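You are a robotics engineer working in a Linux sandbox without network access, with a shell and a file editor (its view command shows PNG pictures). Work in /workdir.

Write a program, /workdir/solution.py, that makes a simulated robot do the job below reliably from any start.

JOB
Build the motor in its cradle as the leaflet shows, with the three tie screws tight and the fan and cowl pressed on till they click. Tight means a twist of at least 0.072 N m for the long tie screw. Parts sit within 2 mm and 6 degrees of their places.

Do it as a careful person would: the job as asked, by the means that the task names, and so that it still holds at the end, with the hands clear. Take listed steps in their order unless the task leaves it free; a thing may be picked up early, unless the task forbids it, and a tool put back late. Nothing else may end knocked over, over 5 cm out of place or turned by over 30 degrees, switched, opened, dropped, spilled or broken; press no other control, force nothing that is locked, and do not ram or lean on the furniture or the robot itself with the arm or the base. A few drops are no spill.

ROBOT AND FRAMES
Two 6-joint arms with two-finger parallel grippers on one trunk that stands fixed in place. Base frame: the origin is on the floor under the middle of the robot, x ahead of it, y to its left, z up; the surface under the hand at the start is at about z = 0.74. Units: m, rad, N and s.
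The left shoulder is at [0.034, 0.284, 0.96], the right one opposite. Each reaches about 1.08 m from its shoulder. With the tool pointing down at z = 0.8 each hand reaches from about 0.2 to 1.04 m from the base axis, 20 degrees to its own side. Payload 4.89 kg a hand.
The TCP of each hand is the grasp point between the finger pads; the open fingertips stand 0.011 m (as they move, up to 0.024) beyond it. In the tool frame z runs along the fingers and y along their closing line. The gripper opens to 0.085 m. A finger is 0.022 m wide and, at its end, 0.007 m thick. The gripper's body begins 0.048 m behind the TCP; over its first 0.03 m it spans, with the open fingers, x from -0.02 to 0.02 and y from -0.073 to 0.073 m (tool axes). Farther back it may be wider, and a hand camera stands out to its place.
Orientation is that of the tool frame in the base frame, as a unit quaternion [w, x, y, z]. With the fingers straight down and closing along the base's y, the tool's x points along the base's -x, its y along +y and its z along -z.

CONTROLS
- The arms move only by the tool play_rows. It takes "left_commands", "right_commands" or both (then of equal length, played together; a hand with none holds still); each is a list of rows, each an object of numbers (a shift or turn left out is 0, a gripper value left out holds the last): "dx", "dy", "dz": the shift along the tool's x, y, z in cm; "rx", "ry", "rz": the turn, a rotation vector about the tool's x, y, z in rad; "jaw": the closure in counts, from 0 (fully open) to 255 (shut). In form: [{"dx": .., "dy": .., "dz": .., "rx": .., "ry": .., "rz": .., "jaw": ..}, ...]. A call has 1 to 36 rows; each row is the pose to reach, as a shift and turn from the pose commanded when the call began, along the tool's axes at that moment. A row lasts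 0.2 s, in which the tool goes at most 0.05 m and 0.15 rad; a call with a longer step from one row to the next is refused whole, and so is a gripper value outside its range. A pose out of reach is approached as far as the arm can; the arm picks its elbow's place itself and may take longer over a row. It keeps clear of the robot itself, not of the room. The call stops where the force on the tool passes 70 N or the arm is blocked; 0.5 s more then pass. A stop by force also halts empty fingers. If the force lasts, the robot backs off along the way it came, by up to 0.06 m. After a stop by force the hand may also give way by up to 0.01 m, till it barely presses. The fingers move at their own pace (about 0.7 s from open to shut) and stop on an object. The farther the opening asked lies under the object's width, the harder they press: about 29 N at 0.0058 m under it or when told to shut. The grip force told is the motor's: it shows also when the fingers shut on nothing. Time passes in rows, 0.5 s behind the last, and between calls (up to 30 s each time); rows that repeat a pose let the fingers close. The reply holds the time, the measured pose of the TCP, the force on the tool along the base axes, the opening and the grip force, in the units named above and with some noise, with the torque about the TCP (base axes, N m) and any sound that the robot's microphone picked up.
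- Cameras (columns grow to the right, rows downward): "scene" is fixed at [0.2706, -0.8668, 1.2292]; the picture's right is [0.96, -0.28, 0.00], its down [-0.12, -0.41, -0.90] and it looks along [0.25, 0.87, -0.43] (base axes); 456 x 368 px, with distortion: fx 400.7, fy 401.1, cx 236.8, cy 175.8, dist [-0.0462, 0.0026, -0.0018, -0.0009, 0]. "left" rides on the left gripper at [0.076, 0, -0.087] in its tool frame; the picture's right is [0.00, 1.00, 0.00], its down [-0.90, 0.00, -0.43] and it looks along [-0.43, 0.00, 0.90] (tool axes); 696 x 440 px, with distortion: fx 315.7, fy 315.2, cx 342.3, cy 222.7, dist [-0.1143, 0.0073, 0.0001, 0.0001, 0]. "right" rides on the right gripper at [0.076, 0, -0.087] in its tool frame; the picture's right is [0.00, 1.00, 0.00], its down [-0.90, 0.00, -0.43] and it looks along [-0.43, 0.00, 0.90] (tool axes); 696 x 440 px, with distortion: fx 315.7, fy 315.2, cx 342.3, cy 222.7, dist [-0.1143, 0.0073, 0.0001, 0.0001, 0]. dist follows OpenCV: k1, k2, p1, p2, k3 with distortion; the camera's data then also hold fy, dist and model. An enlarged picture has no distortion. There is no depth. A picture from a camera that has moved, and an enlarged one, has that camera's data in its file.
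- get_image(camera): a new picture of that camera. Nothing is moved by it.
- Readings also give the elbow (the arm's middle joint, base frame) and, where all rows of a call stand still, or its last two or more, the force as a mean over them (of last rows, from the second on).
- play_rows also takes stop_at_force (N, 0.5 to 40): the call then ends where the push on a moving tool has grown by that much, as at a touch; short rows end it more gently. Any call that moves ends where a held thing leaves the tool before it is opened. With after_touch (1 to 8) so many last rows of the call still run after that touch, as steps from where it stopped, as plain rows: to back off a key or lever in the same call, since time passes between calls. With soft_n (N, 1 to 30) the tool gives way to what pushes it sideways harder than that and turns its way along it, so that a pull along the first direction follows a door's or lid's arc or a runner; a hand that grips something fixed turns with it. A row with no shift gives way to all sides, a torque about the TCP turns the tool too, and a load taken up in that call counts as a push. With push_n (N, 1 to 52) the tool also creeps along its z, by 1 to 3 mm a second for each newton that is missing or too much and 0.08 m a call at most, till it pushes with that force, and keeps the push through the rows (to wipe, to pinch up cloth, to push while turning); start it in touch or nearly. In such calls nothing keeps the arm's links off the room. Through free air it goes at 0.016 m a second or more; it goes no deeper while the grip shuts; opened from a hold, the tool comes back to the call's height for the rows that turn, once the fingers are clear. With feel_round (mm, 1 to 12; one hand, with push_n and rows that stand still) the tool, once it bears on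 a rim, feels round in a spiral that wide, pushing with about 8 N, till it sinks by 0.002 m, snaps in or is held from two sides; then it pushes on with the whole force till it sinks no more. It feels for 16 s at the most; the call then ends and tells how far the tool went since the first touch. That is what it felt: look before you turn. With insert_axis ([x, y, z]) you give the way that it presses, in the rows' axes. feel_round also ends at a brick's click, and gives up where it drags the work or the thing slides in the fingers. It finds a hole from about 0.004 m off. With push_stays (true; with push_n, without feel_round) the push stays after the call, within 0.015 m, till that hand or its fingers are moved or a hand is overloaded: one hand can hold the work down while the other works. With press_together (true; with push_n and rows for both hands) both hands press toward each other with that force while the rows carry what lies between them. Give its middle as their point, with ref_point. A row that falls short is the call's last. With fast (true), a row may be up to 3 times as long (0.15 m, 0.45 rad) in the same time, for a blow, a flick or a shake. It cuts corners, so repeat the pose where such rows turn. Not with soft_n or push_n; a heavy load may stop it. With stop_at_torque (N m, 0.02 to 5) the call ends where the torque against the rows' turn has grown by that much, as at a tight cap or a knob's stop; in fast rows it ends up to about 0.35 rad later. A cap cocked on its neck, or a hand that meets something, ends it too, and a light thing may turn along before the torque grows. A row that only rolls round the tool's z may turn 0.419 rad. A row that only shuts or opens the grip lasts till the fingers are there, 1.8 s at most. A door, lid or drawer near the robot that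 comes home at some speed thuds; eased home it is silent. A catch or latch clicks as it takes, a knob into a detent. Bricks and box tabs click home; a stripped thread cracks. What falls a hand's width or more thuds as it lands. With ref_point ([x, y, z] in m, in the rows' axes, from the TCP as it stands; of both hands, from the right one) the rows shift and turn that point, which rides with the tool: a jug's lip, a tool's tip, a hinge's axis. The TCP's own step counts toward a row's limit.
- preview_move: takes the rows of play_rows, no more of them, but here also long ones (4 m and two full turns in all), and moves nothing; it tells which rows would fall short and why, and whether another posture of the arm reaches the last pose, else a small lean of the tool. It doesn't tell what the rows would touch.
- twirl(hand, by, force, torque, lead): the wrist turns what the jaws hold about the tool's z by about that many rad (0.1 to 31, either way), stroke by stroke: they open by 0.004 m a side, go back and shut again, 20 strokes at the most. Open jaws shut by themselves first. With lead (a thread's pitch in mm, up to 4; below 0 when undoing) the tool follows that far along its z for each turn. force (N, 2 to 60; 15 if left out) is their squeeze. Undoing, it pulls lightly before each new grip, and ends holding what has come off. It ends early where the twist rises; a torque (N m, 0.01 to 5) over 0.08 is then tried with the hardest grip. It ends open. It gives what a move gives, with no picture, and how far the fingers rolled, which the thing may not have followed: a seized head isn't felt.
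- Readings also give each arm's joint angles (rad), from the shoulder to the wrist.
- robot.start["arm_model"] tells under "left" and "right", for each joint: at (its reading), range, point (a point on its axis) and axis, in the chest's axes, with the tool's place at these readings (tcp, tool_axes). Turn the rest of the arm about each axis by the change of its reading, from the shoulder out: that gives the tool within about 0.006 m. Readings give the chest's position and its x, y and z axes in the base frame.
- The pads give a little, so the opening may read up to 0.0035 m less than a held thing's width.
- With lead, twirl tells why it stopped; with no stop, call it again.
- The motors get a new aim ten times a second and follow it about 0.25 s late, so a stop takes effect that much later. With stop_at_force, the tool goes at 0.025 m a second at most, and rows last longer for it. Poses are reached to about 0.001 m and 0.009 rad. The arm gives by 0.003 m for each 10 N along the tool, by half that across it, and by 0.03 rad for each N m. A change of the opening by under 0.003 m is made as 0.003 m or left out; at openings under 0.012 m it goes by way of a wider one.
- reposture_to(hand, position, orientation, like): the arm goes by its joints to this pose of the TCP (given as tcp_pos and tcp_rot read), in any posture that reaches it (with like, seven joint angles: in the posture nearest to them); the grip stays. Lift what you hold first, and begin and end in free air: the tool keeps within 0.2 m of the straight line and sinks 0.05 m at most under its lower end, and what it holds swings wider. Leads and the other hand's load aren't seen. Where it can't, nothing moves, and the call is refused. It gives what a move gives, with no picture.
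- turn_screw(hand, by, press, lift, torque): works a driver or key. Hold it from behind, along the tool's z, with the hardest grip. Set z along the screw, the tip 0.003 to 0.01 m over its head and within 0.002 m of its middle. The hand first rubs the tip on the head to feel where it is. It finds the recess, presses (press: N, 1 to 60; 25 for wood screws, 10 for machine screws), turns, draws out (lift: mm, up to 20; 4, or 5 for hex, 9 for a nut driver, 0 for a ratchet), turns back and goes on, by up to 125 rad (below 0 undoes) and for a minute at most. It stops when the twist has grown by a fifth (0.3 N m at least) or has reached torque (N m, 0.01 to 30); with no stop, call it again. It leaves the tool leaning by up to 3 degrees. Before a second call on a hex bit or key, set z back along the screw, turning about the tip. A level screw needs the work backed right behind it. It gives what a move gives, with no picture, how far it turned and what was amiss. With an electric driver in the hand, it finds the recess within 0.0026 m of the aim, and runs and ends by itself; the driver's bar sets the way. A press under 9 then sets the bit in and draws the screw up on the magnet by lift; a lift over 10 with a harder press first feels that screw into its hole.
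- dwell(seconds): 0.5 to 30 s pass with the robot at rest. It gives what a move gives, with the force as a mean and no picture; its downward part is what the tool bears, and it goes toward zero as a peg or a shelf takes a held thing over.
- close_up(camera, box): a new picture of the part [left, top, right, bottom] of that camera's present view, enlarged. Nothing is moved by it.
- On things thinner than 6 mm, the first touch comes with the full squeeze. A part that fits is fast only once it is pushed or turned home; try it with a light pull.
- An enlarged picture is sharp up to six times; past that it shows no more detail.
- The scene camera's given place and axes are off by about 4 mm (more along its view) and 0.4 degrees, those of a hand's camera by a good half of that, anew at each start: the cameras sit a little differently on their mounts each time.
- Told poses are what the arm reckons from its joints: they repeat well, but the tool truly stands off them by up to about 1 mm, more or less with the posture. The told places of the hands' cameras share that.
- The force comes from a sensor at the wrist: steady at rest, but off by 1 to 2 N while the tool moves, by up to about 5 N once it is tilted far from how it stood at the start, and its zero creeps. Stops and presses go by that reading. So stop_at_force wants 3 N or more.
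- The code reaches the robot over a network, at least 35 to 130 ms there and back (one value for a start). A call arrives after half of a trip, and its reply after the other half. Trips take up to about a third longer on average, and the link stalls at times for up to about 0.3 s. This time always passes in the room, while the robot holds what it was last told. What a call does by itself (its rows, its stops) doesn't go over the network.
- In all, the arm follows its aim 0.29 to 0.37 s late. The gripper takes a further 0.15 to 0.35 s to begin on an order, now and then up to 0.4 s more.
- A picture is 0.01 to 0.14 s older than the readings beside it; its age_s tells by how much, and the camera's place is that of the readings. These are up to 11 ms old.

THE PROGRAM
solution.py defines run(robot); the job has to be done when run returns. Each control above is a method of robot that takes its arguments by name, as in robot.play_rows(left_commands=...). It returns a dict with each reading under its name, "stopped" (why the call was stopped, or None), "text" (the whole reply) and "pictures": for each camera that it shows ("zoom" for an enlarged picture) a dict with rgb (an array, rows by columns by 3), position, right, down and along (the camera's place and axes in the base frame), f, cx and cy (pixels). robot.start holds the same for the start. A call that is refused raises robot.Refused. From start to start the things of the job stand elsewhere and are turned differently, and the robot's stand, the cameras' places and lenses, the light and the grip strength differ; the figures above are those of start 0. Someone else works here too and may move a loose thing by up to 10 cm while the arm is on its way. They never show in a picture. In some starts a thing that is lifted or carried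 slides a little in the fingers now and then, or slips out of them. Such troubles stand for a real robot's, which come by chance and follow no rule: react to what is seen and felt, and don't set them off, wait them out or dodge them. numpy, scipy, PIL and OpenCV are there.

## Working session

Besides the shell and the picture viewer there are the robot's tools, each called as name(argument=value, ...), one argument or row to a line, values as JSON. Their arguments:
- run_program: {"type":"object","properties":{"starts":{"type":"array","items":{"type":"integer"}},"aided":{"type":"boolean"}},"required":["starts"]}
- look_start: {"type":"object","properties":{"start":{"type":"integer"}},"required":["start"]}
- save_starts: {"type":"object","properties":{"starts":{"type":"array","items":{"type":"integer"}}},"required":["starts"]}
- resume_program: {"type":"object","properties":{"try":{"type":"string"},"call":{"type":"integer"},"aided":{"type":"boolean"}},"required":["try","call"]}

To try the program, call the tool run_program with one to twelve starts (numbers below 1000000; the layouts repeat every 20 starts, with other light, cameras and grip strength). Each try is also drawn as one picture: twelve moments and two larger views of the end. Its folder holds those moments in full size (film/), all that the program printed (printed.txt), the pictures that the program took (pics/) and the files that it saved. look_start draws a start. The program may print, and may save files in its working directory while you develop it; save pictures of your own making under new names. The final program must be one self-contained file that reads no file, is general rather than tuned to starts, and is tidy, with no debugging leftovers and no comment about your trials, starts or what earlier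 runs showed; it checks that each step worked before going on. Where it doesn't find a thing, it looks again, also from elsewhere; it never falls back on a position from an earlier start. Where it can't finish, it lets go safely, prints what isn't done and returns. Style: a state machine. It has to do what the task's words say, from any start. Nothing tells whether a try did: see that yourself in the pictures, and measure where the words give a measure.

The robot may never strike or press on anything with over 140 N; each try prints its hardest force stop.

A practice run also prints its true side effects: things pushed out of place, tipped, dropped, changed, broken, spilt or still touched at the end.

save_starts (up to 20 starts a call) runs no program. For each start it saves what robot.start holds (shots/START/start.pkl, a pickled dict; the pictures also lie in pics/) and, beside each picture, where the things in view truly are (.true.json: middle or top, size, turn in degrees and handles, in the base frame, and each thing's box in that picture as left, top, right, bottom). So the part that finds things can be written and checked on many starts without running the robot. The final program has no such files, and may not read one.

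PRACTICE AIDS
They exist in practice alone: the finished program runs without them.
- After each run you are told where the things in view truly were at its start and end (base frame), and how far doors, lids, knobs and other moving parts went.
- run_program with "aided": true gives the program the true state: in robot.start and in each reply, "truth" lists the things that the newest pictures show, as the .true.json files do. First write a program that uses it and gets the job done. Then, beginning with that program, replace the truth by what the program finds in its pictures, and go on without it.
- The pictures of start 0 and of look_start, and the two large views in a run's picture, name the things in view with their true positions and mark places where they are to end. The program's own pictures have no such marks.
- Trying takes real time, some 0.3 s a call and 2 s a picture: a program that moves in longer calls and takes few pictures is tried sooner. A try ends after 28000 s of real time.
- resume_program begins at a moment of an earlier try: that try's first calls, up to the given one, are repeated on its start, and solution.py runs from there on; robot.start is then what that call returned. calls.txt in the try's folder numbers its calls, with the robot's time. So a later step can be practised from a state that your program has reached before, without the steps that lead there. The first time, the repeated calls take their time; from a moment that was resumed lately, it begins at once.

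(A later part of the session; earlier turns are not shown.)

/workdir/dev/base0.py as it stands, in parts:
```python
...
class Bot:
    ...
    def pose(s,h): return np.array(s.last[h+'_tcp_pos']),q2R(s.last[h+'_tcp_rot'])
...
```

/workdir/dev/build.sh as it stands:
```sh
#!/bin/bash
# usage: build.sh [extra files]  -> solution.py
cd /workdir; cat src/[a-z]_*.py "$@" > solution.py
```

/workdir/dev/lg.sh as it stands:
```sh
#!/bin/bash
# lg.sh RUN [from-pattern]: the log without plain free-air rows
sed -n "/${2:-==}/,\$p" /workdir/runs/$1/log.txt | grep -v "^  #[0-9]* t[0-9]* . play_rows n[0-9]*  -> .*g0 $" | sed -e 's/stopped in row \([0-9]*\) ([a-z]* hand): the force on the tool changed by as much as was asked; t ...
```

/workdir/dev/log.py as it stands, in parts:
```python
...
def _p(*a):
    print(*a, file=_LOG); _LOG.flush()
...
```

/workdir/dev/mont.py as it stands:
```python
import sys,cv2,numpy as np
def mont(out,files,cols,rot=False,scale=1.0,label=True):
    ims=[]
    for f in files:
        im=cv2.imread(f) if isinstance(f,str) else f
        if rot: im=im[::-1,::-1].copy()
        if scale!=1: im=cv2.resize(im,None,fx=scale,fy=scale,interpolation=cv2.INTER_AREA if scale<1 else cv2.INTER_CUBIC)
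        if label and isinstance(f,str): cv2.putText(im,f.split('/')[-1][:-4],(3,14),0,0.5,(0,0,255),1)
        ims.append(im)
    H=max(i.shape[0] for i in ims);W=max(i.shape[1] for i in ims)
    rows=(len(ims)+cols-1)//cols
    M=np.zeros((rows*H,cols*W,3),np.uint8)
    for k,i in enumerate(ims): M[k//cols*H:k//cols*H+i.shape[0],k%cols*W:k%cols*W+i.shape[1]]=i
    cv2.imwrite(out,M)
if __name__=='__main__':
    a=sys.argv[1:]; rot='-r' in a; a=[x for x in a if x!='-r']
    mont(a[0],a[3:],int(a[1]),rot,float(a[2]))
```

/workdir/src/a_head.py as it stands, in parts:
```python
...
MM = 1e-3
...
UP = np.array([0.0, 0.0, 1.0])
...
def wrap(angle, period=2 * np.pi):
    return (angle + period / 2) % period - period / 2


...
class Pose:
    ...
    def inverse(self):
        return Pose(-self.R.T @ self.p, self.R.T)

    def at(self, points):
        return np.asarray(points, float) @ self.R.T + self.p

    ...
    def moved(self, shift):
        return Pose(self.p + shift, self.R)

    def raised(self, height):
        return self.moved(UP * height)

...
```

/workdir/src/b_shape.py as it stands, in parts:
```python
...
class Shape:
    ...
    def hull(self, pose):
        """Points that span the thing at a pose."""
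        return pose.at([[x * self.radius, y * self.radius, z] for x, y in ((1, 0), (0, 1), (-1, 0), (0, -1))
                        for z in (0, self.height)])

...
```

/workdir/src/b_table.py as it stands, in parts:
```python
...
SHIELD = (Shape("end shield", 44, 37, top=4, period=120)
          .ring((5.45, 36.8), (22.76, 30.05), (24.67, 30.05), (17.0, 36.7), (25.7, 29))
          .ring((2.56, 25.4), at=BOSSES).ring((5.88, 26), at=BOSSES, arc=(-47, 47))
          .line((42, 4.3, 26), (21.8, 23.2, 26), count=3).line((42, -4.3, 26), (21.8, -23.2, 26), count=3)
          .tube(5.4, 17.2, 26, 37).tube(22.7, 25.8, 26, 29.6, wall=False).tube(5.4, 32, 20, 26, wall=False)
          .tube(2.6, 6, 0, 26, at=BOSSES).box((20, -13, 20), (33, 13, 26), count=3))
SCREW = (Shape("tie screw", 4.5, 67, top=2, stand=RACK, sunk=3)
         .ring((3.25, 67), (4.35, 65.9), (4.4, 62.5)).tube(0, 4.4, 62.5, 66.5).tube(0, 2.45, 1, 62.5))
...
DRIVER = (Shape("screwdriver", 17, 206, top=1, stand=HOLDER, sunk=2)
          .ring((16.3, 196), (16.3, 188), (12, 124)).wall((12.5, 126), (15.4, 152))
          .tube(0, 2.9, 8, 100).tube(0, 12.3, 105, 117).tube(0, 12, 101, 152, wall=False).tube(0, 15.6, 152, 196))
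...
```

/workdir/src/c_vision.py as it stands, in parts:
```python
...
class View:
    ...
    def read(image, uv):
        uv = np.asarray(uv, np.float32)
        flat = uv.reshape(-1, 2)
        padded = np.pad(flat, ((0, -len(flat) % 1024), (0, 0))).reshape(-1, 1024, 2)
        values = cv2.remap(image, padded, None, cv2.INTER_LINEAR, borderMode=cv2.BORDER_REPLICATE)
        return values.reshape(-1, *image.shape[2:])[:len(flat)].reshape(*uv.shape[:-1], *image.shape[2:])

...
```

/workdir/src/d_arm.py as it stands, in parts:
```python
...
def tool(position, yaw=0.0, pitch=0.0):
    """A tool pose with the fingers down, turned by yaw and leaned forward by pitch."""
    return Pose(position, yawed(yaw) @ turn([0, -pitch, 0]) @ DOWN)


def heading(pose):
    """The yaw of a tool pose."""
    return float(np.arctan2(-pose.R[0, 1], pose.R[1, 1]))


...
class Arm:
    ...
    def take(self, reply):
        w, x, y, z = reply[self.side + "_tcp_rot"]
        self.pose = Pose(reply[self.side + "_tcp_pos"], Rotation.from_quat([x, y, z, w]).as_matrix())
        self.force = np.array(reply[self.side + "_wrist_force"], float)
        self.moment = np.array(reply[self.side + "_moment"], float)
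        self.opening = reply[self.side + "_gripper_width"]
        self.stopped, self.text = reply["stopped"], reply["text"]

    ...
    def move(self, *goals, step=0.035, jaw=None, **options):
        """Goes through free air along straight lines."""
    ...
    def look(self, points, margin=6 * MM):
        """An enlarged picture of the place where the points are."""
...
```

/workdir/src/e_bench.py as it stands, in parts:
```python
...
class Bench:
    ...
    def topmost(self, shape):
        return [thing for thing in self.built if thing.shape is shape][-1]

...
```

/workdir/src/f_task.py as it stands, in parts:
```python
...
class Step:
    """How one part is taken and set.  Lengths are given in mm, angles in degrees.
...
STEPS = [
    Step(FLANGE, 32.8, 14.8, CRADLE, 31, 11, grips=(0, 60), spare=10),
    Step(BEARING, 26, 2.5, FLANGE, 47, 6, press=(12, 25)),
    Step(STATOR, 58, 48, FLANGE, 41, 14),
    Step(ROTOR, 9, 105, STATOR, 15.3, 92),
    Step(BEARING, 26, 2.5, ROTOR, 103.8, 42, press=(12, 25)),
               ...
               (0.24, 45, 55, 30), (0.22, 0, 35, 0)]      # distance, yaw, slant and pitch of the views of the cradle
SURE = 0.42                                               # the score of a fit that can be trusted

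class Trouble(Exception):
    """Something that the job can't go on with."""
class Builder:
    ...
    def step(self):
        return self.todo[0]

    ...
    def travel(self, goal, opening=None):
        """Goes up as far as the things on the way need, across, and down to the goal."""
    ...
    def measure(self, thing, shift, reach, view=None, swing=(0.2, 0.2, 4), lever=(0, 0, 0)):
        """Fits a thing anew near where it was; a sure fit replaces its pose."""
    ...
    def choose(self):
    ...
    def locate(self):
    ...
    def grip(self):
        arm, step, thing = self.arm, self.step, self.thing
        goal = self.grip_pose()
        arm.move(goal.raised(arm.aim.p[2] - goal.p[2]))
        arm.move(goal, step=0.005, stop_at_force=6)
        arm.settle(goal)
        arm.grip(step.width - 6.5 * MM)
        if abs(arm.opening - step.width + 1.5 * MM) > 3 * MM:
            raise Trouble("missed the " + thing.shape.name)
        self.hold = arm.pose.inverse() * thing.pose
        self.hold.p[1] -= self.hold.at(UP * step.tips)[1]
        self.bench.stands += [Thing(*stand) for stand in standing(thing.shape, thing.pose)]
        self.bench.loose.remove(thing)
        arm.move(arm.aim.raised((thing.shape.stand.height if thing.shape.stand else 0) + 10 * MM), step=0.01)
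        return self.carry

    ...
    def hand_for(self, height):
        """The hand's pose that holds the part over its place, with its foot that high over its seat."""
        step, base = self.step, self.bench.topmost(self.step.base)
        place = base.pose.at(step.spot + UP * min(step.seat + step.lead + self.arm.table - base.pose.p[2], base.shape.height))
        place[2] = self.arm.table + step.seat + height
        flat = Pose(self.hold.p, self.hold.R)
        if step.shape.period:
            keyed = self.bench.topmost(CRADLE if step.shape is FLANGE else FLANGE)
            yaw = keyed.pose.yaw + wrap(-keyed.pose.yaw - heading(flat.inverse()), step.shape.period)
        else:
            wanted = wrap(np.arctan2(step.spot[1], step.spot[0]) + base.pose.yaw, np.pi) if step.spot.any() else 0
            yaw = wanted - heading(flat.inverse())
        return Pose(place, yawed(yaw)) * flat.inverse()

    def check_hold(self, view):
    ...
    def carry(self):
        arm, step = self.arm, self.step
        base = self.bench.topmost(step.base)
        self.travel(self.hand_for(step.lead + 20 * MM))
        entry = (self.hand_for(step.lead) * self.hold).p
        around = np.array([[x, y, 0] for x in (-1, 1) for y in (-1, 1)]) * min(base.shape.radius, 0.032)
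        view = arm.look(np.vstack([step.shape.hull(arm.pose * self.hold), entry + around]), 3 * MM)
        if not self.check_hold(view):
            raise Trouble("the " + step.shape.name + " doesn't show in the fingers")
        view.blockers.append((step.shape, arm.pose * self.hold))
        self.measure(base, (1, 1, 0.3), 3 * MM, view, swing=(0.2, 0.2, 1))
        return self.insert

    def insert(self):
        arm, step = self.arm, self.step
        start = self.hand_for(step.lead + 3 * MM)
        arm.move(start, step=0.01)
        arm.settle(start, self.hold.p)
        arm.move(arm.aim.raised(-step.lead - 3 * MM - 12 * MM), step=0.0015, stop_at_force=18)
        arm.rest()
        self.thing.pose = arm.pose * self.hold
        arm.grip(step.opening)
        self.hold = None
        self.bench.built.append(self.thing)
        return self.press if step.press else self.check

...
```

```bash
cd /workdir && dev/lg.sh 017_start0 | grep -v "dwell\|^== [lgc]"
```

```text
   fit m001 bearing score 0.68 at (336.0 321.9 0.5) yaw 0.0 tilt (-0.0 -0.0) moved [1.87 0.9  0.04] dyaw 0.0 measure
   fit m002 bearing score 0.78 at (335.9 321.6 0.4) yaw 0.0 tilt (0.0 -0.0) moved [-0.03 -0.37 -0.06] dyaw 0.0 measure
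  #63 t127 l n5 sf6 -> (335.8 321.8 26.9) h-0.3 lean(-0.2 0.0) F[-0.4, 0.1, 0.4] w40.5 g0 
  #64 t128 l n1  -> (335.8 321.8 27.2) h-0.3 lean(0.2 -0.2) F[-0.1, -0.4, 0.5] w26.0 g28 
  #65 t130 l n3  -> (335.7 321.6 36.8) h-0.3 lean(-0.1 0.0) F[-0.1, 0.0, -0.4] w26.0 g28 
    hold [-0.04  0.01 26.76] (-0.2 -0.3)
  #66 t133 l n14  -> (455.0 25.6 101.0) h-0.2 lean(0.3 -0.2) F[0.2, -0.1, -0.1] w26.0 g28 
   fit m003 bearing score 0.69 at (455.0 25.9 74.2) yaw 0.1 tilt (0.1 -0.1) moved [-0.2   0.43 -0.04] dyaw -0.0 check_hold
   fit m004 flange score 0.68 at (455.4 25.7 31.2) yaw 0.4 tilt (0.0 -0.2) moved [-0.14  0.14 -0.06] dyaw 0.0 measure
    hold [ 0.17  0.44 26.8 ] (-0.4 -0.3)
== insert bearing  (call 67, t 133)
  #68 t135 l n3  -> (455.5 25.3 83.8) h0.3 lean(0.6 -0.2) F[-0.2, -0.5, -0.2] w26.0 g28 
  #69 t138 l n16 sf18 -> (455.3 25.0 76.7) h0.3 lean(0.6 -0.2) F[-0.3, 0.1, 1.5] w26.0 g27 STOP12
== press bearing  (call 71, t 141)
  #74 t148 l n21 sf25 -> (455.5 24.9 78.7) h-0.2 lean(0.1 -0.1) F[0.3, -1.0, 0.9] w11.6 g0 STOP20
   fit m005 bearing score 0.79 at (455.4 25.6 47.2) yaw 0.7 tilt (-0.2 -0.1) moved [ 0.1   0.29 -0.27] dyaw 0.0 measure
  preview every row is in reach
   fit m006 stator score 0.64 at (566.9 148.4 0.6) yaw 0.0 tilt (0.1 -0.0) moved [-2.98  0.37  0.11] dyaw -0.1 measure
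   fit m007 stator score 0.64 at (566.9 148.7 0.8) yaw -0.0 tilt (0.0 -0.1) moved [0.04 0.31 0.24] dyaw -0.1 measure
  #85 t160 l n8 sf6 -> (567.2 148.5 67.6) h-0.2 lean(-0.0 -0.1) F[-0.1, -0.5, 0.0] w73.3 g0 
  #86 t162 l n1  -> (567.3 148.3 67.7) h0.3 lean(0.0 -0.1) F[-0.8, 0.1, 1.4] w58.0 g28 
  #87 t163 l n3  -> (567.0 148.3 77.6) h0.3 lean(0.0 -0.1) F[0.2, -0.3, -4.4] w58.0 g28 
    hold [ 0.39  0.19 66.88] (-0.0 -0.2)
  #88 t165 l n9  -> (455.8 26.1 142.3) h0.3 lean(0.0 -0.1) F[0.4, 0.0, -4.0] w58.0 g28 
   fit m008 stator score 0.67 at (454.9 26.5 75.0) yaw -0.0 tilt (0.0 -0.2) moved [-0.5   0.39 -0.46] dyaw 0.0 check_hold
   fit m009 flange score 0.68 at (455.1 25.9 31.4) yaw 0.2 tilt (0.0 -0.3) moved [-0.33  0.19  0.19] dyaw -0.2 measure
    hold [ 0.89  0.58 67.34] (-0.0 -0.3)
== insert stator  (call 89, t 165)
  #90 t167 l n3  -> (455.8 25.7 125.2) h0.3 lean(0.0 -0.1) F[-0.2, -0.3, -3.5] w58.0 g28 
  #91 t171 l n21 sf18 -> (456.3 25.4 108.7) h-0.2 lean(0.1 -0.1) F[0.2, -0.5, -2.4] w58.0 g29 STOP18
   fit m010 stator score 0.62 at (455.8 26.1 41.6) yaw -0.8 tilt (-0.3 -0.2) moved [0.22 0.24 0.13] dyaw -0.2 measure
  preview every row is in reach
   fit m011 rotor score 0.57 at (495.0 316.2 5.6) yaw 0.2 tilt (-0.1 -0.1) moved [1.18 0.88 0.16] dyaw 0.2 measure
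   fit m012 rotor score 0.57 at (494.9 316.0 5.7) yaw 0.3 tilt (0.0 -0.2) moved [-0.06 -0.19  0.09] dyaw 0.1 measure
  #103 t185 l n9 sf6 -> (495.4 316.1 134.6) h0.3 lean(-0.3 -0.1) F[0.0, -0.1, 0.7] w23.1 g0 
  #104 t186 l n1  -> (495.5 316.0 134.6) h0.1 lean(-0.2 -0.0) F[-0.1, -1.0, 1.2] w8.8 g18 
  #105 t189 l n7  -> (494.7 316.1 186.5) h0.1 lean(-0.2 0.1) F[-0.1, -0.4, -2.2] w8.8 g18 
    hold [  0.05   0.29 128.88] (0.2 -0.2)
  #106 t192 l n13  -> (455.4 25.5 256.2) h0.1 lean(-0.2 0.1) F[-0.5, 0.1, -2.5] w8.8 g18 
   fit m013 rotor score 0.56 at (455.9 26.0 127.4) yaw 0.0 tilt (-0.5 -0.0) moved [ 1.05 -0.06  0.04] dyaw -0.3 check_hold
   fit m014 stator score 0.67 at (456.3 26.5 41.3) yaw -0.8 tilt (-0.3 -0.2) moved [ 0.55  0.46 -0.26] dyaw -0.0 measure
    hold [ -1.     0.22 128.83] (0.7 0.1)
== insert rotor  (call 107, t 192)
  #108 t194 l n3  -> (455.6 25.4 238.7) h0.1 lean(-0.7 0.2) F[-0.5, -0.3, -1.7] w8.8 g18 
  #109 t195 l n2  -> (456.6 25.2 239.0) h0.1 lean(-0.7 0.2) F[-0.6, -0.1, -2.0] w8.8 g18 
  #110 t202 l n36 sf18 -> (457.0 26.1 185.5) h0.1 lean(-0.7 0.2) F[-0.1, -0.3, -1.9] w8.8 g18 
  #111 t210 l n36 sf18 -> (457.3 25.5 143.2) h0.1 lean(-0.5 0.1) F[0.5, -0.2, -2.5] w8.8 g18 STOP35
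   fit m015 rotor score 0.59 at (455.4 26.5 16.3) yaw 0.2 tilt (-0.2 -0.1) moved [-1.94  0.66  0.51] dyaw 0.2 measure
  preview every row is in reach
   fit m016 bearing score 0.71 at (412.9 395.1 0.5) yaw -0.0 tilt (0.0 0.0) moved [3.25 1.64 0.08] dyaw -0.0 measure
   fit m017 bearing score 0.80 at (412.7 394.7 0.6) yaw -0.0 tilt (0.0 0.0) moved [-0.18 -0.36  0.03] dyaw -0.0 measure
  #123 t226 l n5 sf6 -> (413.2 395.1 26.9) h-0.0 lean(0.0 0.1) F[0.1, -0.2, 0.6] w39.6 g0 
  #124 t228 l n1  -> (413.2 395.1 27.0) h-0.0 lean(0.0 0.1) F[0.2, -0.3, 0.5] w26.0 g28 
  #125 t229 l n3  -> (413.2 395.1 37.0) h-0.0 lean(0.0 0.1) F[0.2, -0.1, -0.3] w26.0 g28 
    hold [ 0.47 -0.01 26.43] (-0.0 0.1)
  #126 t233 l n18  -> (454.9 26.3 193.3) h-0.0 lean(0.0 0.1) F[-0.5, 0.0, -0.5] w26.0 g28 
   fit m018 bearing score 0.73 at (454.2 26.4 166.7) yaw -0.0 tilt (0.3 -0.1) moved [-0.21  0.04 -0.2 ] dyaw -0.0 check_hold
   fit m019 rotor score 0.57 at (455.3 26.2 16.3) yaw 0.2 tilt (-0.1 -0.2) moved [-0.11 -0.32 -0.01] dyaw 0.0 measure
    hold [ 0.68  0.04 26.63] (-0.3 0.1)
== insert bearing  (call 127, t 233)
  #128 t235 l n3  -> (454.9 26.2 176.1) h-0.0 lean(0.3 0.0) F[-0.1, -0.5, 0.2] w26.0 g28 
  #129 t236 l n2  -> (456.0 25.8 176.4) h-0.0 lean(0.3 0.0) F[0.1, -0.3, 0.3] w26.0 g28 
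  #130 t244 l n36 sf18 -> (456.5 24.8 131.4) h-0.0 lean(0.7 -0.1) F[-1.0, 1.0, 17.8] w26.0 g28 
  #131 t245 l n4 sf18 -> (457.0 24.8 127.1) h-0.0 lean(0.7 0.0) F[-0.6, 1.3, 17.7] w26.0 g28 
== press bearing  (call 133, t 248)
  #136 t254 l n22 sf25 -> (457.2 24.3 136.3) h-0.0 lean(-0.2 0.2) F[0.2, -0.1, 1.6] w11.6 g0 STOP14
   fit m020 bearing score 0.69 at (455.7 25.9 105.1) yaw -0.0 tilt (-0.4 0.2) moved [-0.96  1.07  0.78] dyaw -0.0 measure
  preview every row is in reach
   fit m021 end shield score 0.77 at (353.0 -31.1 0.5) yaw -14.5 tilt (0.1 -0.0) moved [ 0.35  2.61 -0.33] dyaw 0.2 measure
   fit m022 end shield score 0.74 at (353.1 -31.0 0.4) yaw -14.6 tilt (0.1 -0.0) moved [ 0.11  0.1  -0.07] dyaw -0.1 measure
  #148 t276 r n5 sf6 -> (353.5 -30.6 53.7) h-0.1 lean(-0.2 -0.1) F[-0.4, 0.0, 0.4] w47.9 g0 
  #149 t278 r n1  -> (353.6 -30.6 53.8) h-0.1 lean(-0.2 -0.1) F[-0.3, -0.5, 0.8] w34.0 g28 
  #150 t279 r n3  -> (353.4 -30.8 63.6) h-0.1 lean(-0.2 -0.1) F[-0.6, -0.4, -1.3] w34.0 g28 
    hold [ 0.25  0.08 53.36] (0.1 -0.1)
  #151 t282 r n10  -> (455.5 26.1 199.5) h-0.1 lean(-0.2 -0.1) F[-0.2, -0.4, -1.1] w34.0 g28 
   fit m023 end shield score 0.66 at (455.1 26.5 146.1) yaw -14.6 tilt (0.0 -0.0) moved [ 0.09  0.4  -0.03] dyaw -0.0 check_hold
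   fit m024 rotor score 0.50 at (456.0 25.5 16.3) yaw 0.2 tilt (-0.1 -0.2) moved [ 0.67 -0.75  0.05] dyaw 0.0 measure
    hold [ 0.16  0.48 53.38] (0.2 -0.1)
== insert end shield  (call 152, t 282)
  #153 t284 r n3  -> (456.0 24.6 183.1) h-0.1 lean(-0.2 -0.1) F[-0.2, -0.2, -0.9] w34.0 g29 
  #154 t292 r n36 sf18 -> (456.3 24.8 140.7) h-0.1 lean(-0.2 -0.1) F[0.5, -0.3, 0.1] w34.0 g28 STOP36
   fit m025 end shield score 0.71 at (456.0 25.3 87.4) yaw -14.5 tilt (0.0 -0.0) moved [ 0.06  0.16 -0.41] dyaw 0.1 measure
  preview every row is in reach
   fit m026 tie screw score 0.42 at (525.6 -127.1 3.9) yaw -0.0 tilt (0.0 0.0) moved [-1.32  2.2   0.  ] dyaw -0.0 measure
   fit m027 tie screw score 0.41 at (525.9 -126.8 3.9) yaw -0.0 tilt (0.0 0.0) moved [0.3  0.25 0.03] dyaw -0.0 measure
Traceback (most recent call last):
  File "solution.py", line 1122, in run
    b.run()
    ~~~~~^^
  File "solution.py", line 811, in run
    state = state()
  File "solution.py", line 1092, in g
    r = f(self, *a, **k)
  File "solution.py", line 934, in locate
    raise Trouble("lost sight of the " + thing.shape.name)
<run_path>.Trouble: lost sight of the tie screw
```

```bash
cd /workdir && python3 dev/mont.py v/a.png 3 0.85 runs/017_start0/m0{13,19,20,23,24,25,26,27}*.jpg
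```

```text
(no output)
```

View /workdir/v/a.png

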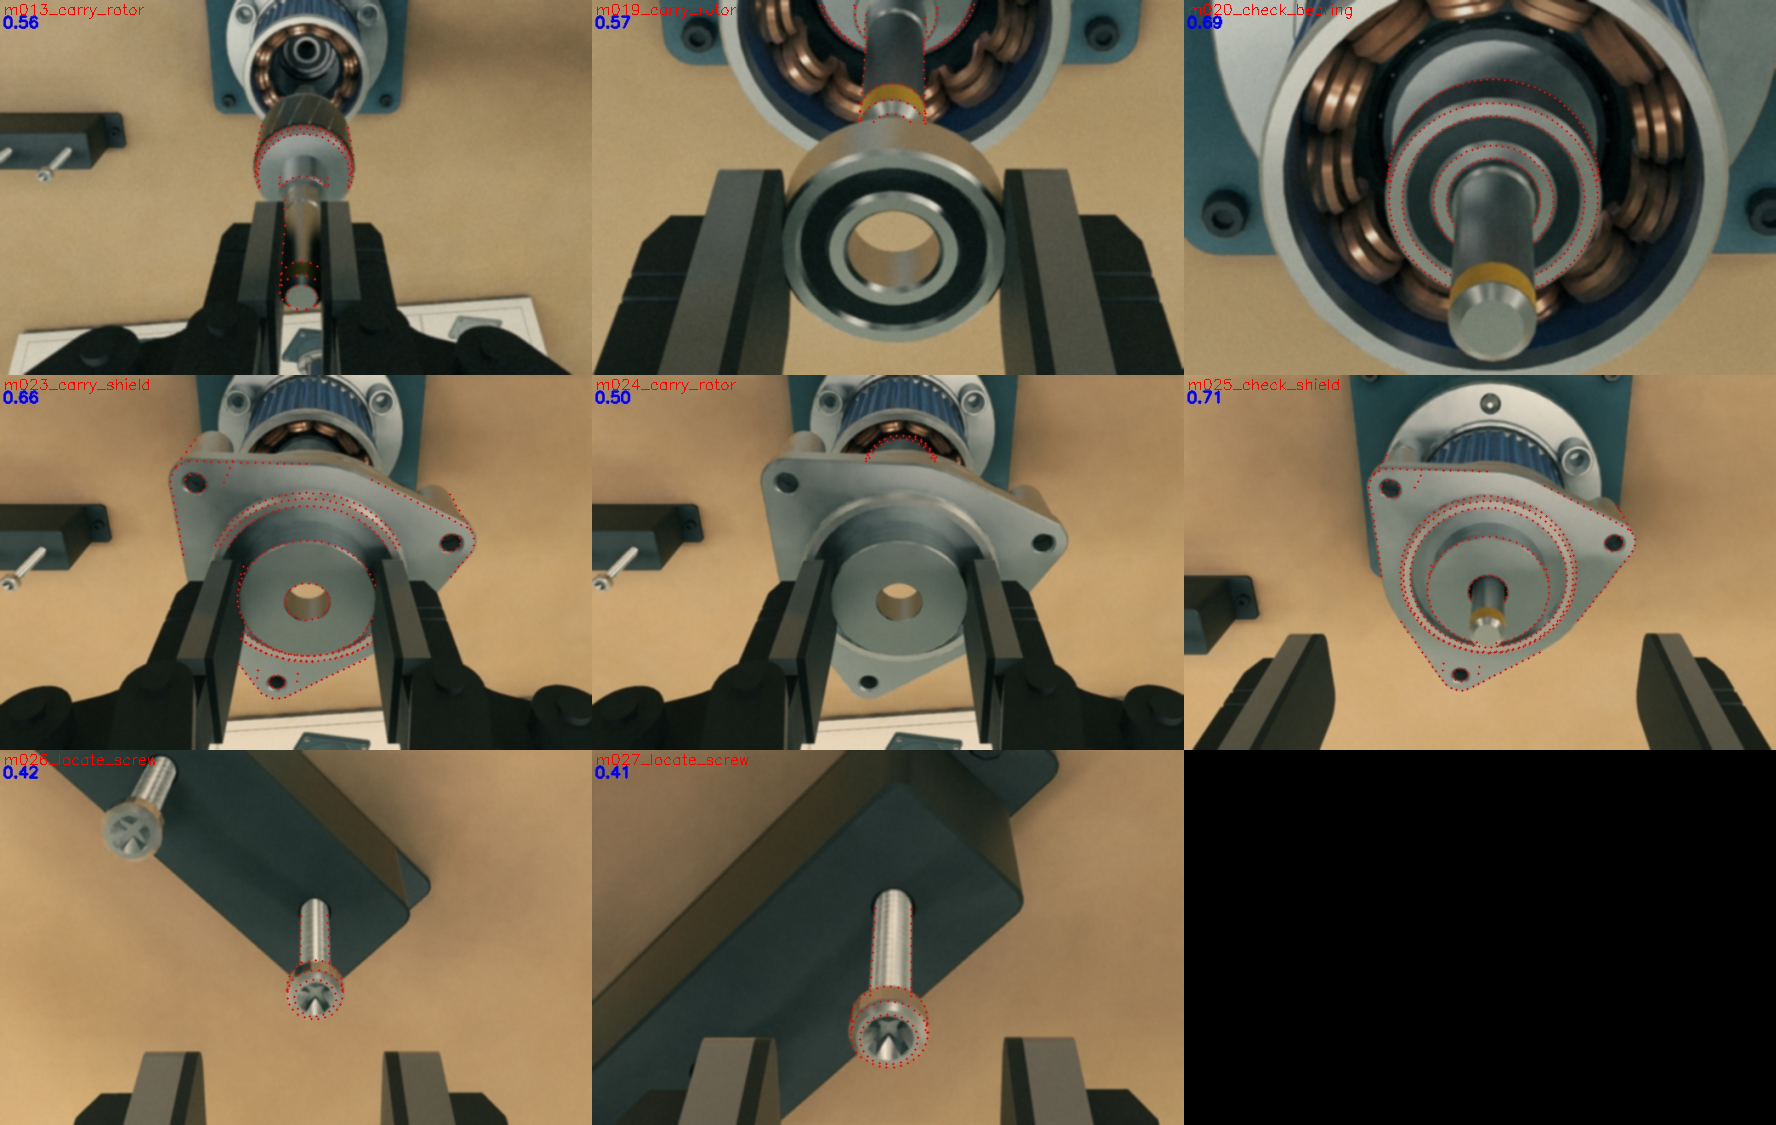

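```bash
cd /workdir && python3 - <<'EOF'
s=open('src/f_task.py').read()
s=s.replace('''            yaw = keyed.pose.yaw + wrap(-keyed.pose.yaw - heading(flat.inverse()), step.shape.period)
''','''            free = -heading(flat.inverse())
            yaw = free + wrap(keyed.pose.yaw - free, step.shape.period)
''')
s=s.replace("SURE = 0.42 ","SURE = 0.3  ")
s=s.replace("arm.grip(step.width - 6.5 * MM)","arm.grip(step.width - 9 * MM)")
s=s.replace('''        arm.move(arm.aim.raised(-step.lead - 3 * MM - 12 * MM), step=0.0015, stop_at_force=18)
''','''        arm.move(arm.aim.raised(-step.lead - 3 * MM - 8 * MM), step=0.0015, stop_at_force=0.38 * arm.squeeze)
''')
s=s.replace('''        base = self.bench.topmost(step.base)
        self.travel(self.hand_for(step.lead + 20 * MM))
        entry = (self.hand_for(step.lead) * self.hold).p
        around = np.array([[x, y, 0] for x in (-1, 1) for y in (-1, 1)]) * min(base.shape.radius, 0.032)
        view = arm.look(np.vstack([step.shape.hull(arm.pose * self.hold), entry + around]), 3 * MM)
        if not self.check_hold(view):
            raise Trouble("the " + step.shape.name + " doesn't show in the fingers")
        view.blockers.append((step.shape, arm.pose * self.hold))
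        self.measure(base, (1, 1, 0.3), 3 * MM, view, swing=(0.2, 0.2, 1))
        return self.insert
''','''        base = self.bench.topmost(step.base)
        self.check_hold(arm.look(step.shape.hull(arm.pose * self.hold), 3 * MM))
        hand = self.hand_for(step.lead + 25 * MM)
        self.travel(hand.moved(-hand.R[:, 0] * 50 * MM).raised(max(0, 0.08 - step.seat - step.lead - 25 * MM)))
        view = arm.look(base.shape.hull(base.pose), 3 * MM)
        view.blockers.append((step.shape, arm.pose * self.hold))
        self.measure(base, (1, 1, 0.3), 3 * MM, view, swing=(0.2, 0.2, 1))
        self.travel(self.hand_for(step.lead + 8 * MM))
        if not self.check_hold(arm.look(step.shape.hull(arm.pose * self.hold), 3 * MM)):
            raise Trouble("the " + step.shape.name + " doesn't show in the fingers")
        return self.insert
''')
open('src/f_task.py','w').write(s)
s=open('src/d_arm.py').read()
s=s.replace('''        self.opening = reply[self.side + "_gripper_width"]
''','''        self.opening, self.squeeze = reply[self.side + "_gripper_width"], reply[self.side + "_finger_force"]
''')
open('src/d_arm.py','w').write(s)
EOF
cat > dev/cfg.py <<'EOF'
RESUME = '/workdir/runs/017_start0/s150_carry.pkl'
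def HOOK(b):
    b.arm.squeeze=28
def STOP(b, name): return name == 'choose' and len(b.todo) <= 3
EOF
ls runs/017_start0/s150*; dev/build.sh dev/log.py dev/cfg.py
```

```text
runs/017_start0/s150_carry.pkl
```

resume_program(
  try="017_start0",
  call=150,
  aided=true,
)

```text
start 0: the program ran to its end; ended at 406 s after 78 calls; force stops 0; side effects: none; picture: runs/018_start0/film.png
truly, at the start (base frame, m): round motor flange middle [0.356, 0.097, 0.752], turned -95.0 degrees; small sealed bearing middle [0.336, 0.321, 0.744], turned -122.0 degrees; small sealed bearing middle [0.413, 0.394, 0.744], turned -104.0 degrees; finned motor stator middle [0.567, 0.148, 0.773], turned -80.0 degrees; motor rotor middle [0.495, 0.315, 0.81], turned -90.0 degrees; motor end shield middle [0.358, -0.033, 0.759], turned -105.0 degrees; rubber shaft seal middle [0.423, -0.266, 0.744], turned -88.0 degrees; long tie screw middle [0.525, -0.127, 0.776], turned -90.0 degrees; long tie screw middle [0.525, -0.165, 0.776], turned -90.0 degrees; long tie screw middle [0.525, -0.203, 0.776], turned -90.0 degrees; cooling fan middle [0.38, -0.164, 0.746], turned -120.0 degrees; fan cowl middle [0.363, -0.362, 0.76], turned -114.0 degrees; cross screwdriver middle [0.518, -0.295, 0.845], turned 102.0 degrees; masking tape middle [0.805, -0.335, 0.752], turned -84.0 degrees; marker pen middle [0.805, -0.505, 0.749], turned -25.0 degrees; leaflet middle [0.784, 0.003, 0.873], turned -85.0 degrees
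truly, at the end (base frame, m): round motor flange middle [0.455, 0.025, 0.783], turned -90.0 degrees; small sealed bearing middle [0.455, 0.025, 0.791], turned -126.0 degrees; small sealed bearing middle [0.455, 0.025, 0.848], turned -104.0 degrees; finned motor stator middle [0.455, 0.025, 0.814], turned -80.0 degrees; motor rotor middle [0.455, 0.025, 0.82], turned -90.0 degrees; motor end shield middle [0.461, 0.025, 0.846], turned -90.0 degrees; rubber shaft seal middle [0.423, -0.266, 0.744], turned -88.0 degrees; long tie screw middle [0.493, 0.025, 0.828], turned -45.0 degrees; long tie screw middle [0.436, 0.058, 0.828], turned -105.0 degrees; long tie screw middle [0.436, -0.008, 0.828], turned -29.0 degrees; cooling fan middle [0.38, -0.164, 0.746], turned -120.0 degrees; fan cowl middle [0.363, -0.362, 0.76], turned -114.0 degrees; cross screwdriver middle [0.518, -0.295, 0.845], turned 102.0 degrees; leaflet middle [0.784, 0.003, 0.873], turned -85.0 degrees
calls 228 t 405.7 todo ['seal', 'fan', 'cowl']
```

```bash
cd /workdir && dev/lg.sh 018_start0 | grep -v "dwell\|^== [lgc]"; python3 dev/mont.py v/a.png 4 0.68 $(ls runs/018_start0/m*.jpg | head -16)
```

```text
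   fit m001 end shield score 0.70 at (353.4 -30.8 10.2) yaw -14.5 tilt (-0.0 -0.0) moved [ 0.45  0.01 -0.02] dyaw 0.0 check_hold
  #152 t283 r n12  -> (502.9 38.8 204.6) h14.8 lean(-0.2 -0.0) F[-0.2, -0.5, -0.5] w34.0 g28 
   fit m002 rotor score 0.47 at (456.1 25.2 16.3) yaw 0.2 tilt (0.0 -0.0) moved [ 0.77 -1.03  0.08] dyaw 0.0 measure
  #154 t285 r n5  -> (455.7 24.7 188.2) h14.8 lean(-0.2 -0.0) F[-0.4, -0.3, -0.6] w34.0 g28 
   fit m003 end shield score 0.67 at (455.4 24.9 134.9) yaw 0.3 tilt (0.1 -0.2) moved [-0.25  0.12  0.05] dyaw -0.1 check_hold
    hold [ 0.01  0.27 53.32] (0.2 -0.2)
== insert end shield  (call 155, t 285)
  #156 t287 r n2  -> (456.0 24.6 183.0) h14.8 lean(-0.2 -0.0) F[-0.3, -0.5, -1.3] w34.0 g28 
  #157 t294 r n35 {'stop_at_force': 10.678} -> (456.8 24.9 140.6) h14.8 lean(-0.2 -0.1) F[-0.2, 0.1, 0.9] w34.0 g28 STOP33
   fit m004 end shield score 0.72 at (456.4 25.1 87.5) yaw 0.3 tilt (0.1 -0.0) moved [-0.09  0.06 -0.33] dyaw 0.0 measure
  preview every row is in reach
   fit m005 tie screw score 0.43 at (525.7 -127.2 3.9) yaw -0.0 tilt (0.0 0.0) moved [-1.22  2.08  0.02] dyaw -0.0 measure
   fit m006 tie screw score 0.43 at (525.9 -126.7 3.9) yaw -0.0 tilt (0.0 0.0) moved [0.15 0.54 0.03] dyaw -0.0 measure
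  #169 t310 r n6 sf6 -> (526.2 -126.8 88.7) h-45.0 lean(0.1 -0.0) F[-0.2, -0.4, 0.4] w22.4 g0 
  #170 t311 r n1  -> (526.2 -126.8 88.7) h-45.0 lean(0.1 -0.0) F[0.1, -0.1, 0.2] w8.8 g29 
  #171 t313 r n6  -> (525.8 -126.2 134.2) h-45.0 lean(0.1 -0.0) F[-0.1, -0.2, -0.4] w8.8 g29 
    hold [ 0.47 -0.07 84.8 ] (-0.1 0.1)
   fit m007 tie screw score 0.40 at (525.7 -125.8 49.4) yaw 0.0 tilt (0.2 -0.2) moved [0.08 0.16 0.03] dyaw 0.0 check_hold
  #173 t316 r n11  -> (544.7 25.1 224.4) h0.1 lean(0.5 0.2) F[-0.5, -0.7, -0.1] w8.8 g29 
   fit m008 end shield score 0.82 at (456.4 24.8 87.7) yaw 0.4 tilt (0.1 -0.0) moved [-0.05 -0.25  0.15] dyaw 0.0 measure
  #175 t318 r n5  -> (494.4 24.9 207.1) h0.1 lean(0.5 0.2) F[-0.5, 0.0, 0.1] w8.8 g29 
   fit m009 tie screw score 0.51 at (494.6 25.3 122.4) yaw 45.3 tilt (0.5 0.0) moved [0.05 0.01 0.12] dyaw 0.2 check_hold
    hold [ 0.48  0.11 84.66] (-0.9 0.3)
== insert tie screw  (call 176, t 318)
  #177 t319 r n2  -> (493.3 25.1 202.0) h0.1 lean(0.9 0.0) F[-0.3, -0.4, 0.1] w8.8 g29 
  #178 t327 r n36 {'stop_at_force': 10.944} -> (493.9 24.6 147.6) h0.1 lean(0.8 0.0) F[-0.3, -0.5, 0.1] w8.8 g29 
  #179 t330 r n13 {'stop_at_force': 10.944} -> (493.8 24.6 140.0) h0.1 lean(0.8 0.0) F[-0.3, -0.2, 1.0] w8.8 g29 STOP10
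   fit m010 tie screw score 0.33 at (495.1 25.1 53.1) yaw 45.3 tilt (0.1 0.3) moved [ 0.56  0.41 -0.29] dyaw -0.0 measure
  preview every row is in reach
   fit m011 tie screw score 0.45 at (525.8 -164.7 3.9) yaw 0.0 tilt (0.0 -0.0) moved [-1.1   2.83  0.  ] dyaw 0.0 measure
   fit m012 tie screw score 0.38 at (525.8 -164.9 3.9) yaw 0.0 tilt (0.0 -0.1) moved [ 0.01 -0.14  0.05] dyaw -0.0 measure
  #191 t346 r n6 sf6 -> (526.0 -165.1 88.5) h-45.1 lean(0.2 -0.1) F[-0.3, -0.1, 0.3] w23.1 g0 
  #192 t347 r n1  -> (526.0 -165.1 88.5) h-45.1 lean(0.2 -0.1) F[-0.4, -0.1, 0.3] w8.8 g29 
  #193 t349 r n6  -> (525.7 -165.2 134.8) h-45.0 lean(-0.2 0.1) F[-0.5, -0.3, -0.4] w8.8 g28 
    hold [ 0.63 -0.07 84.59] (-0.3 0.1)
   fit m013 tie screw score 0.35 at (525.2 -164.4 50.2) yaw 0.1 tilt (0.5 -0.2) moved [ 0.34  0.24 -0.05] dyaw -0.0 check_hold
  #195 t352 r n11  -> (462.2 13.8 224.1) h-59.3 lean(0.2 -0.1) F[-0.2, -0.4, 0.3] w8.8 g28 
   fit m014 end shield score 0.73 at (456.5 25.0 87.6) yaw 0.3 tilt (0.1 -0.0) moved [ 0.12  0.18 -0.09] dyaw -0.1 measure
  #197 t354 r n5  -> (436.9 57.0 207.1) h-59.3 lean(0.2 -0.1) F[-0.5, 0.2, -0.1] w8.8 g29 
   fit m015 tie screw score 0.37 at (437.2 57.4 122.4) yaw -14.2 tilt (-0.0 0.0) moved [ 0.01 -0.1  -0.04] dyaw 0.0 check_hold
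    hold [ 0.46  0.31 84.68] (-0.2 0.1)
== insert tie screw  (call 198, t 354)
  #199 t356 r n2  -> (436.8 57.1 201.7) h-59.3 lean(0.2 -0.1) F[-0.6, -0.3, -0.2] w8.8 g29 
  #200 t363 r n36 {'stop_at_force': 10.868} -> (437.0 57.1 148.1) h-59.3 lean(0.2 -0.1) F[-0.4, -0.1, 0.0] w8.8 g29 
  #201 t366 r n13 {'stop_at_force': 10.868} -> (437.0 57.4 139.7) h-59.3 lean(0.2 -0.1) F[-0.4, -0.1, 0.6] w8.8 g29 STOP11
   fit m016 tie screw score 0.38 at (437.4 57.6 54.4) yaw -14.2 tilt (-0.0 0.0) moved [ 0.11 -0.22  1.01] dyaw 0.0 measure
  preview every row is in reach
   fit m017 tie screw score 0.45 at (525.6 -203.0 3.9) yaw 0.0 tilt (-0.0 -0.0) moved [-1.32  2.76  0.  ] dyaw 0.0 measure
   fit m018 tie screw score 0.40 at (525.9 -203.0 3.9) yaw -0.0 tilt (-0.0 -0.0) moved [0.28 0.07 0.04] dyaw -0.0 measure
  #213 t381 r n6 sf6 -> (525.8 -202.9 88.4) h-0.1 lean(-0.1 0.0) F[-0.4, -0.4, 0.2] w22.4 g0 
  #214 t382 r n1  -> (525.8 -202.9 88.4) h-0.1 lean(-0.1 0.0) F[-0.7, -0.4, 0.2] w9.2 g28 
  #215 t384 r n6  -> (526.2 -202.8 134.5) h-0.1 lean(-0.1 0.0) F[-0.1, 0.1, -0.2] w9.2 g28 
    hold [-0.27  0.   84.51] (0.1 -0.0)
   fit m019 tie screw score 0.51 at (525.7 -202.8 50.0) yaw 0.1 tilt (0.4 0.2) moved [-0.57 -0.05  0.06] dyaw 0.1 check_hold
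  #217 t387 r n13  -> (462.3 35.6 224.6) h60.5 lean(0.1 0.3) F[-0.1, -0.3, -0.2] w9.2 g29 
   fit m020 end shield score 0.72 at (456.3 25.0 87.4) yaw 0.5 tilt (0.0 0.0) moved [-0.2  -0.06 -0.15] dyaw 0.2 measure
  #219 t390 r n5  -> (437.9 -9.4 206.6) h60.4 lean(0.1 0.3) F[-0.5, -0.1, 0.3] w9.2 g29 
   fit m021 tie screw score 0.44 at (438.3 -9.2 122.3) yaw 60.6 tilt (0.0 0.5) moved [0.4  0.02 0.13] dyaw 0.0 check_hold
    hold [ 0.08 -0.39 84.33] (-0.7 0.3)
== insert tie screw  (call 220, t 390)
  #221 t391 r n2  -> (436.9 -8.9 201.6) h60.4 lean(0.2 0.8) F[-0.2, -0.3, -0.5] w9.2 g29 
  #222 t399 r n36 {'stop_at_force': 11.02} -> (437.1 -8.7 147.5) h60.4 lean(0.2 0.8) F[-0.3, -0.2, 0.1] w9.2 g29 
  #223 t401 r n13 {'stop_at_force': 11.02} -> (436.7 -8.3 139.6) h60.4 lean(0.1 0.9) F[-0.3, -0.2, 0.1] w9.2 g29 STOP7
   fit m022 tie screw score 0.41 at (437.1 -7.6 54.4) yaw 60.6 tilt (-0.1 -0.1) moved [-0.12 -0.38  1.07] dyaw -0.1 measure
```

View /workdir/v/a.png

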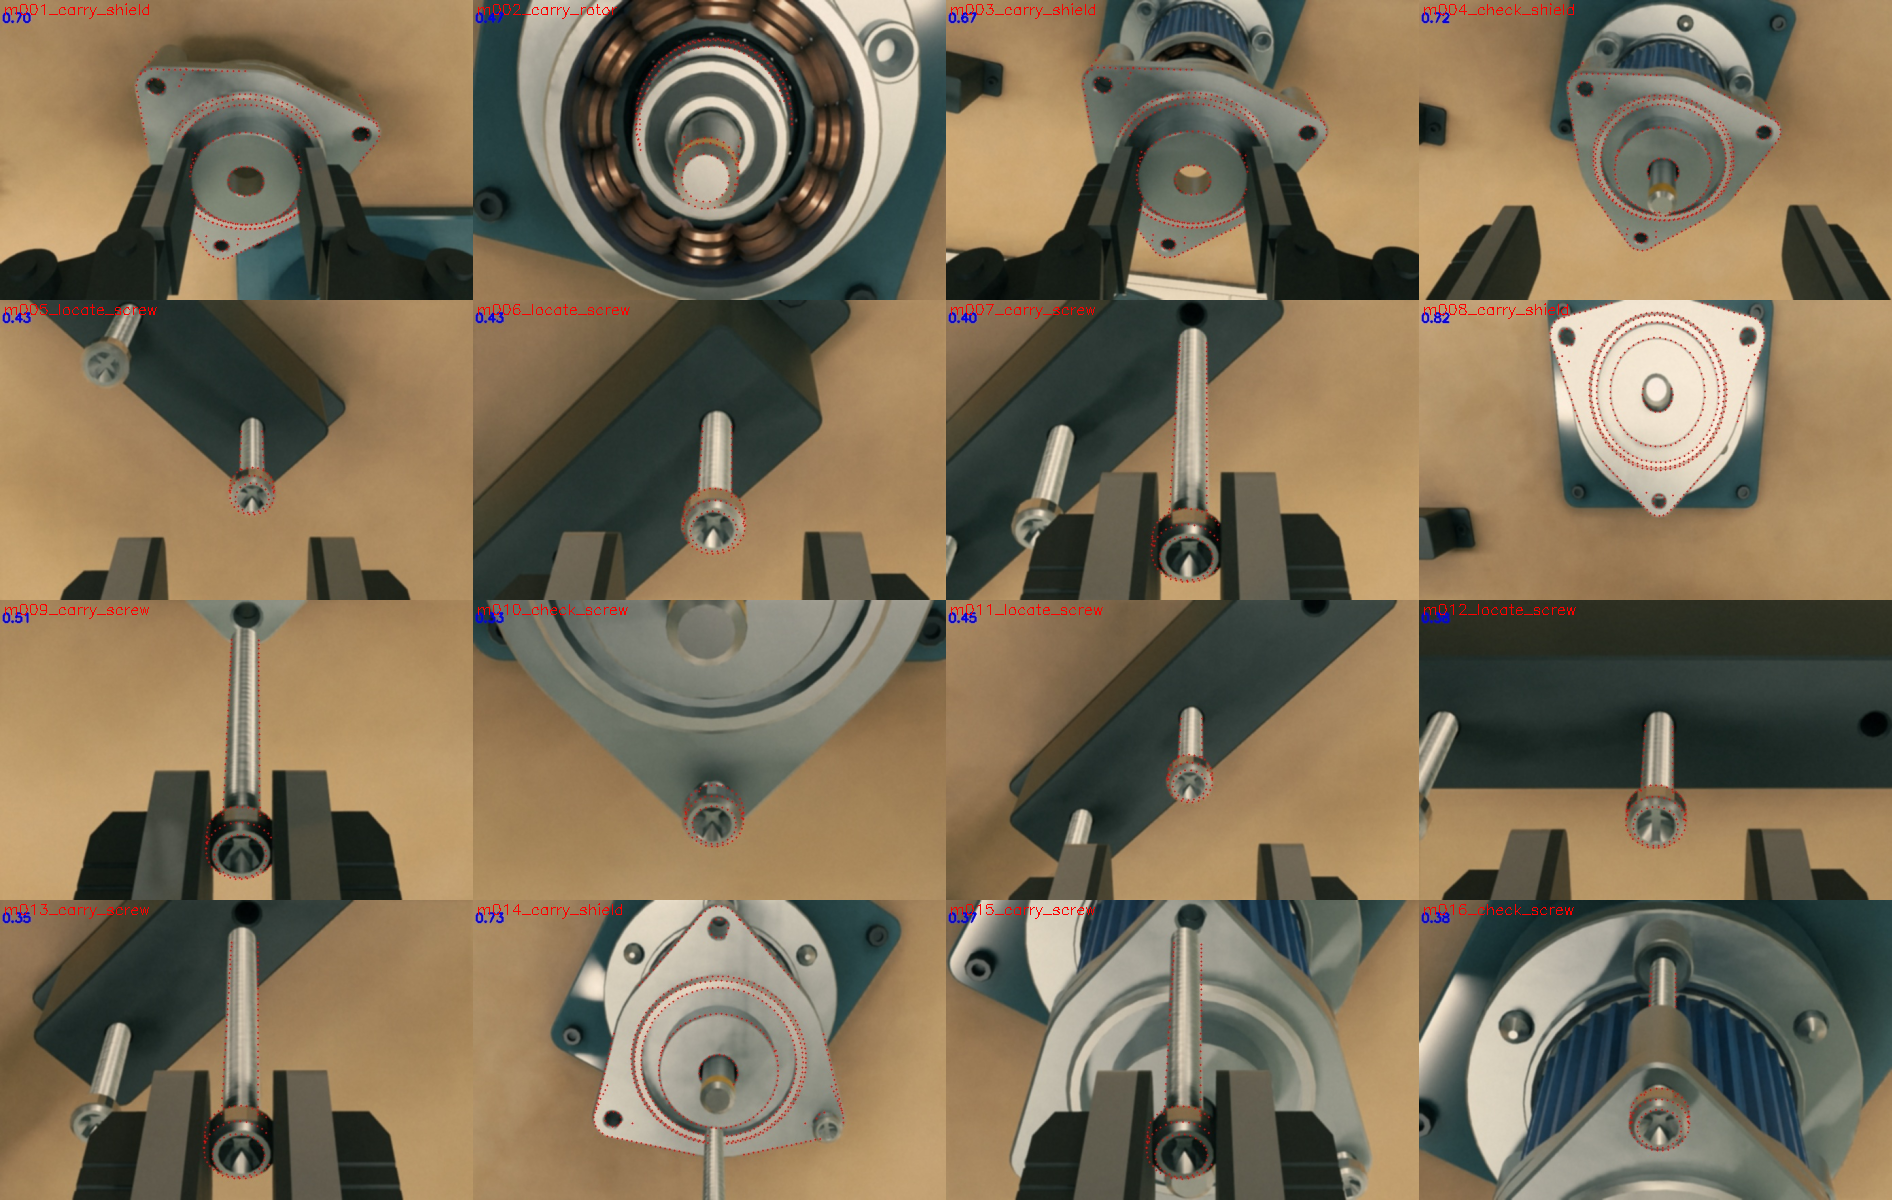

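```bash
cd /workdir && cat > dev/cfg.py <<'EOF'
RESUME = '/workdir/runs/018_start0/s228_choose.pkl'
def HOOK(b):
    def test():
        arm=b.arm
        st=Step(DRIVER,31,160,SHIELD,2,74,grips=(0,90)); STEPS.append(st); b.todo.insert(0,st)
        b.choose(); b.locate(); b.grip(); arm.grip(0)
        home=arm.aim
        v=arm.look(DRIVER.hull(arm.pose*b.hold)); b.check_hold(v)
        arm.look((arm.pose*b.hold).at([[0,0,0],[0,0,0.02]]))
        for sc,tq in zip([t for t in b.bench.built if t.shape is SCREW],(0.1,0.15,0.12)):
            top=sc.pose.p*[1,1,0]+UP*(arm.table+0.0545+0.067)
            def hand(h):
                p=tool(top+UP*h); return p.moved(-p.R@b.hold.p)
            b.travel(hand(0.015))
            arm.look([top,top+UP*0.03])
            b.travel(hand(0.006))
            for k in range(3):
                r=b.robot.turn_screw(hand=arm.side,by=60,press=10,torque=tq); arm.take(r); arm.aim=arm.pose
                if k==0: _p('KEYS',[x for x in r.keys() if 'left' not in x and 'right' not in x])
                if arm.stopped: break
            arm.move(tool(arm.pose.p+UP*0.02,heading(arm.pose)))
            b.travel(hand(0.025))
            v=arm.look([top,top+UP*0.03]); b.measure(sc,(1,1,3),4*MM,v)
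            v=arm.look(DRIVER.hull(arm.pose*b.hold)); b.check_hold(v)
        b.travel(home)
        arm.look(b.thing.pose.at([[0,0,0.07],[0,0,0.1]]),0.02)
        arm.move(home.raised(-0.084),step=0.003,stop_at_force=8); arm.grip(0.05); b.hold=None
        arm.move(arm.aim.raised(0.07)); b.bench.loose.append(b.thing); b.todo.pop(0)
        return b.choose
    return test
def STOP(b, name): return False
EOF
dev/build.sh dev/log.py dev/cfg.py
```

```text
(no output)
```

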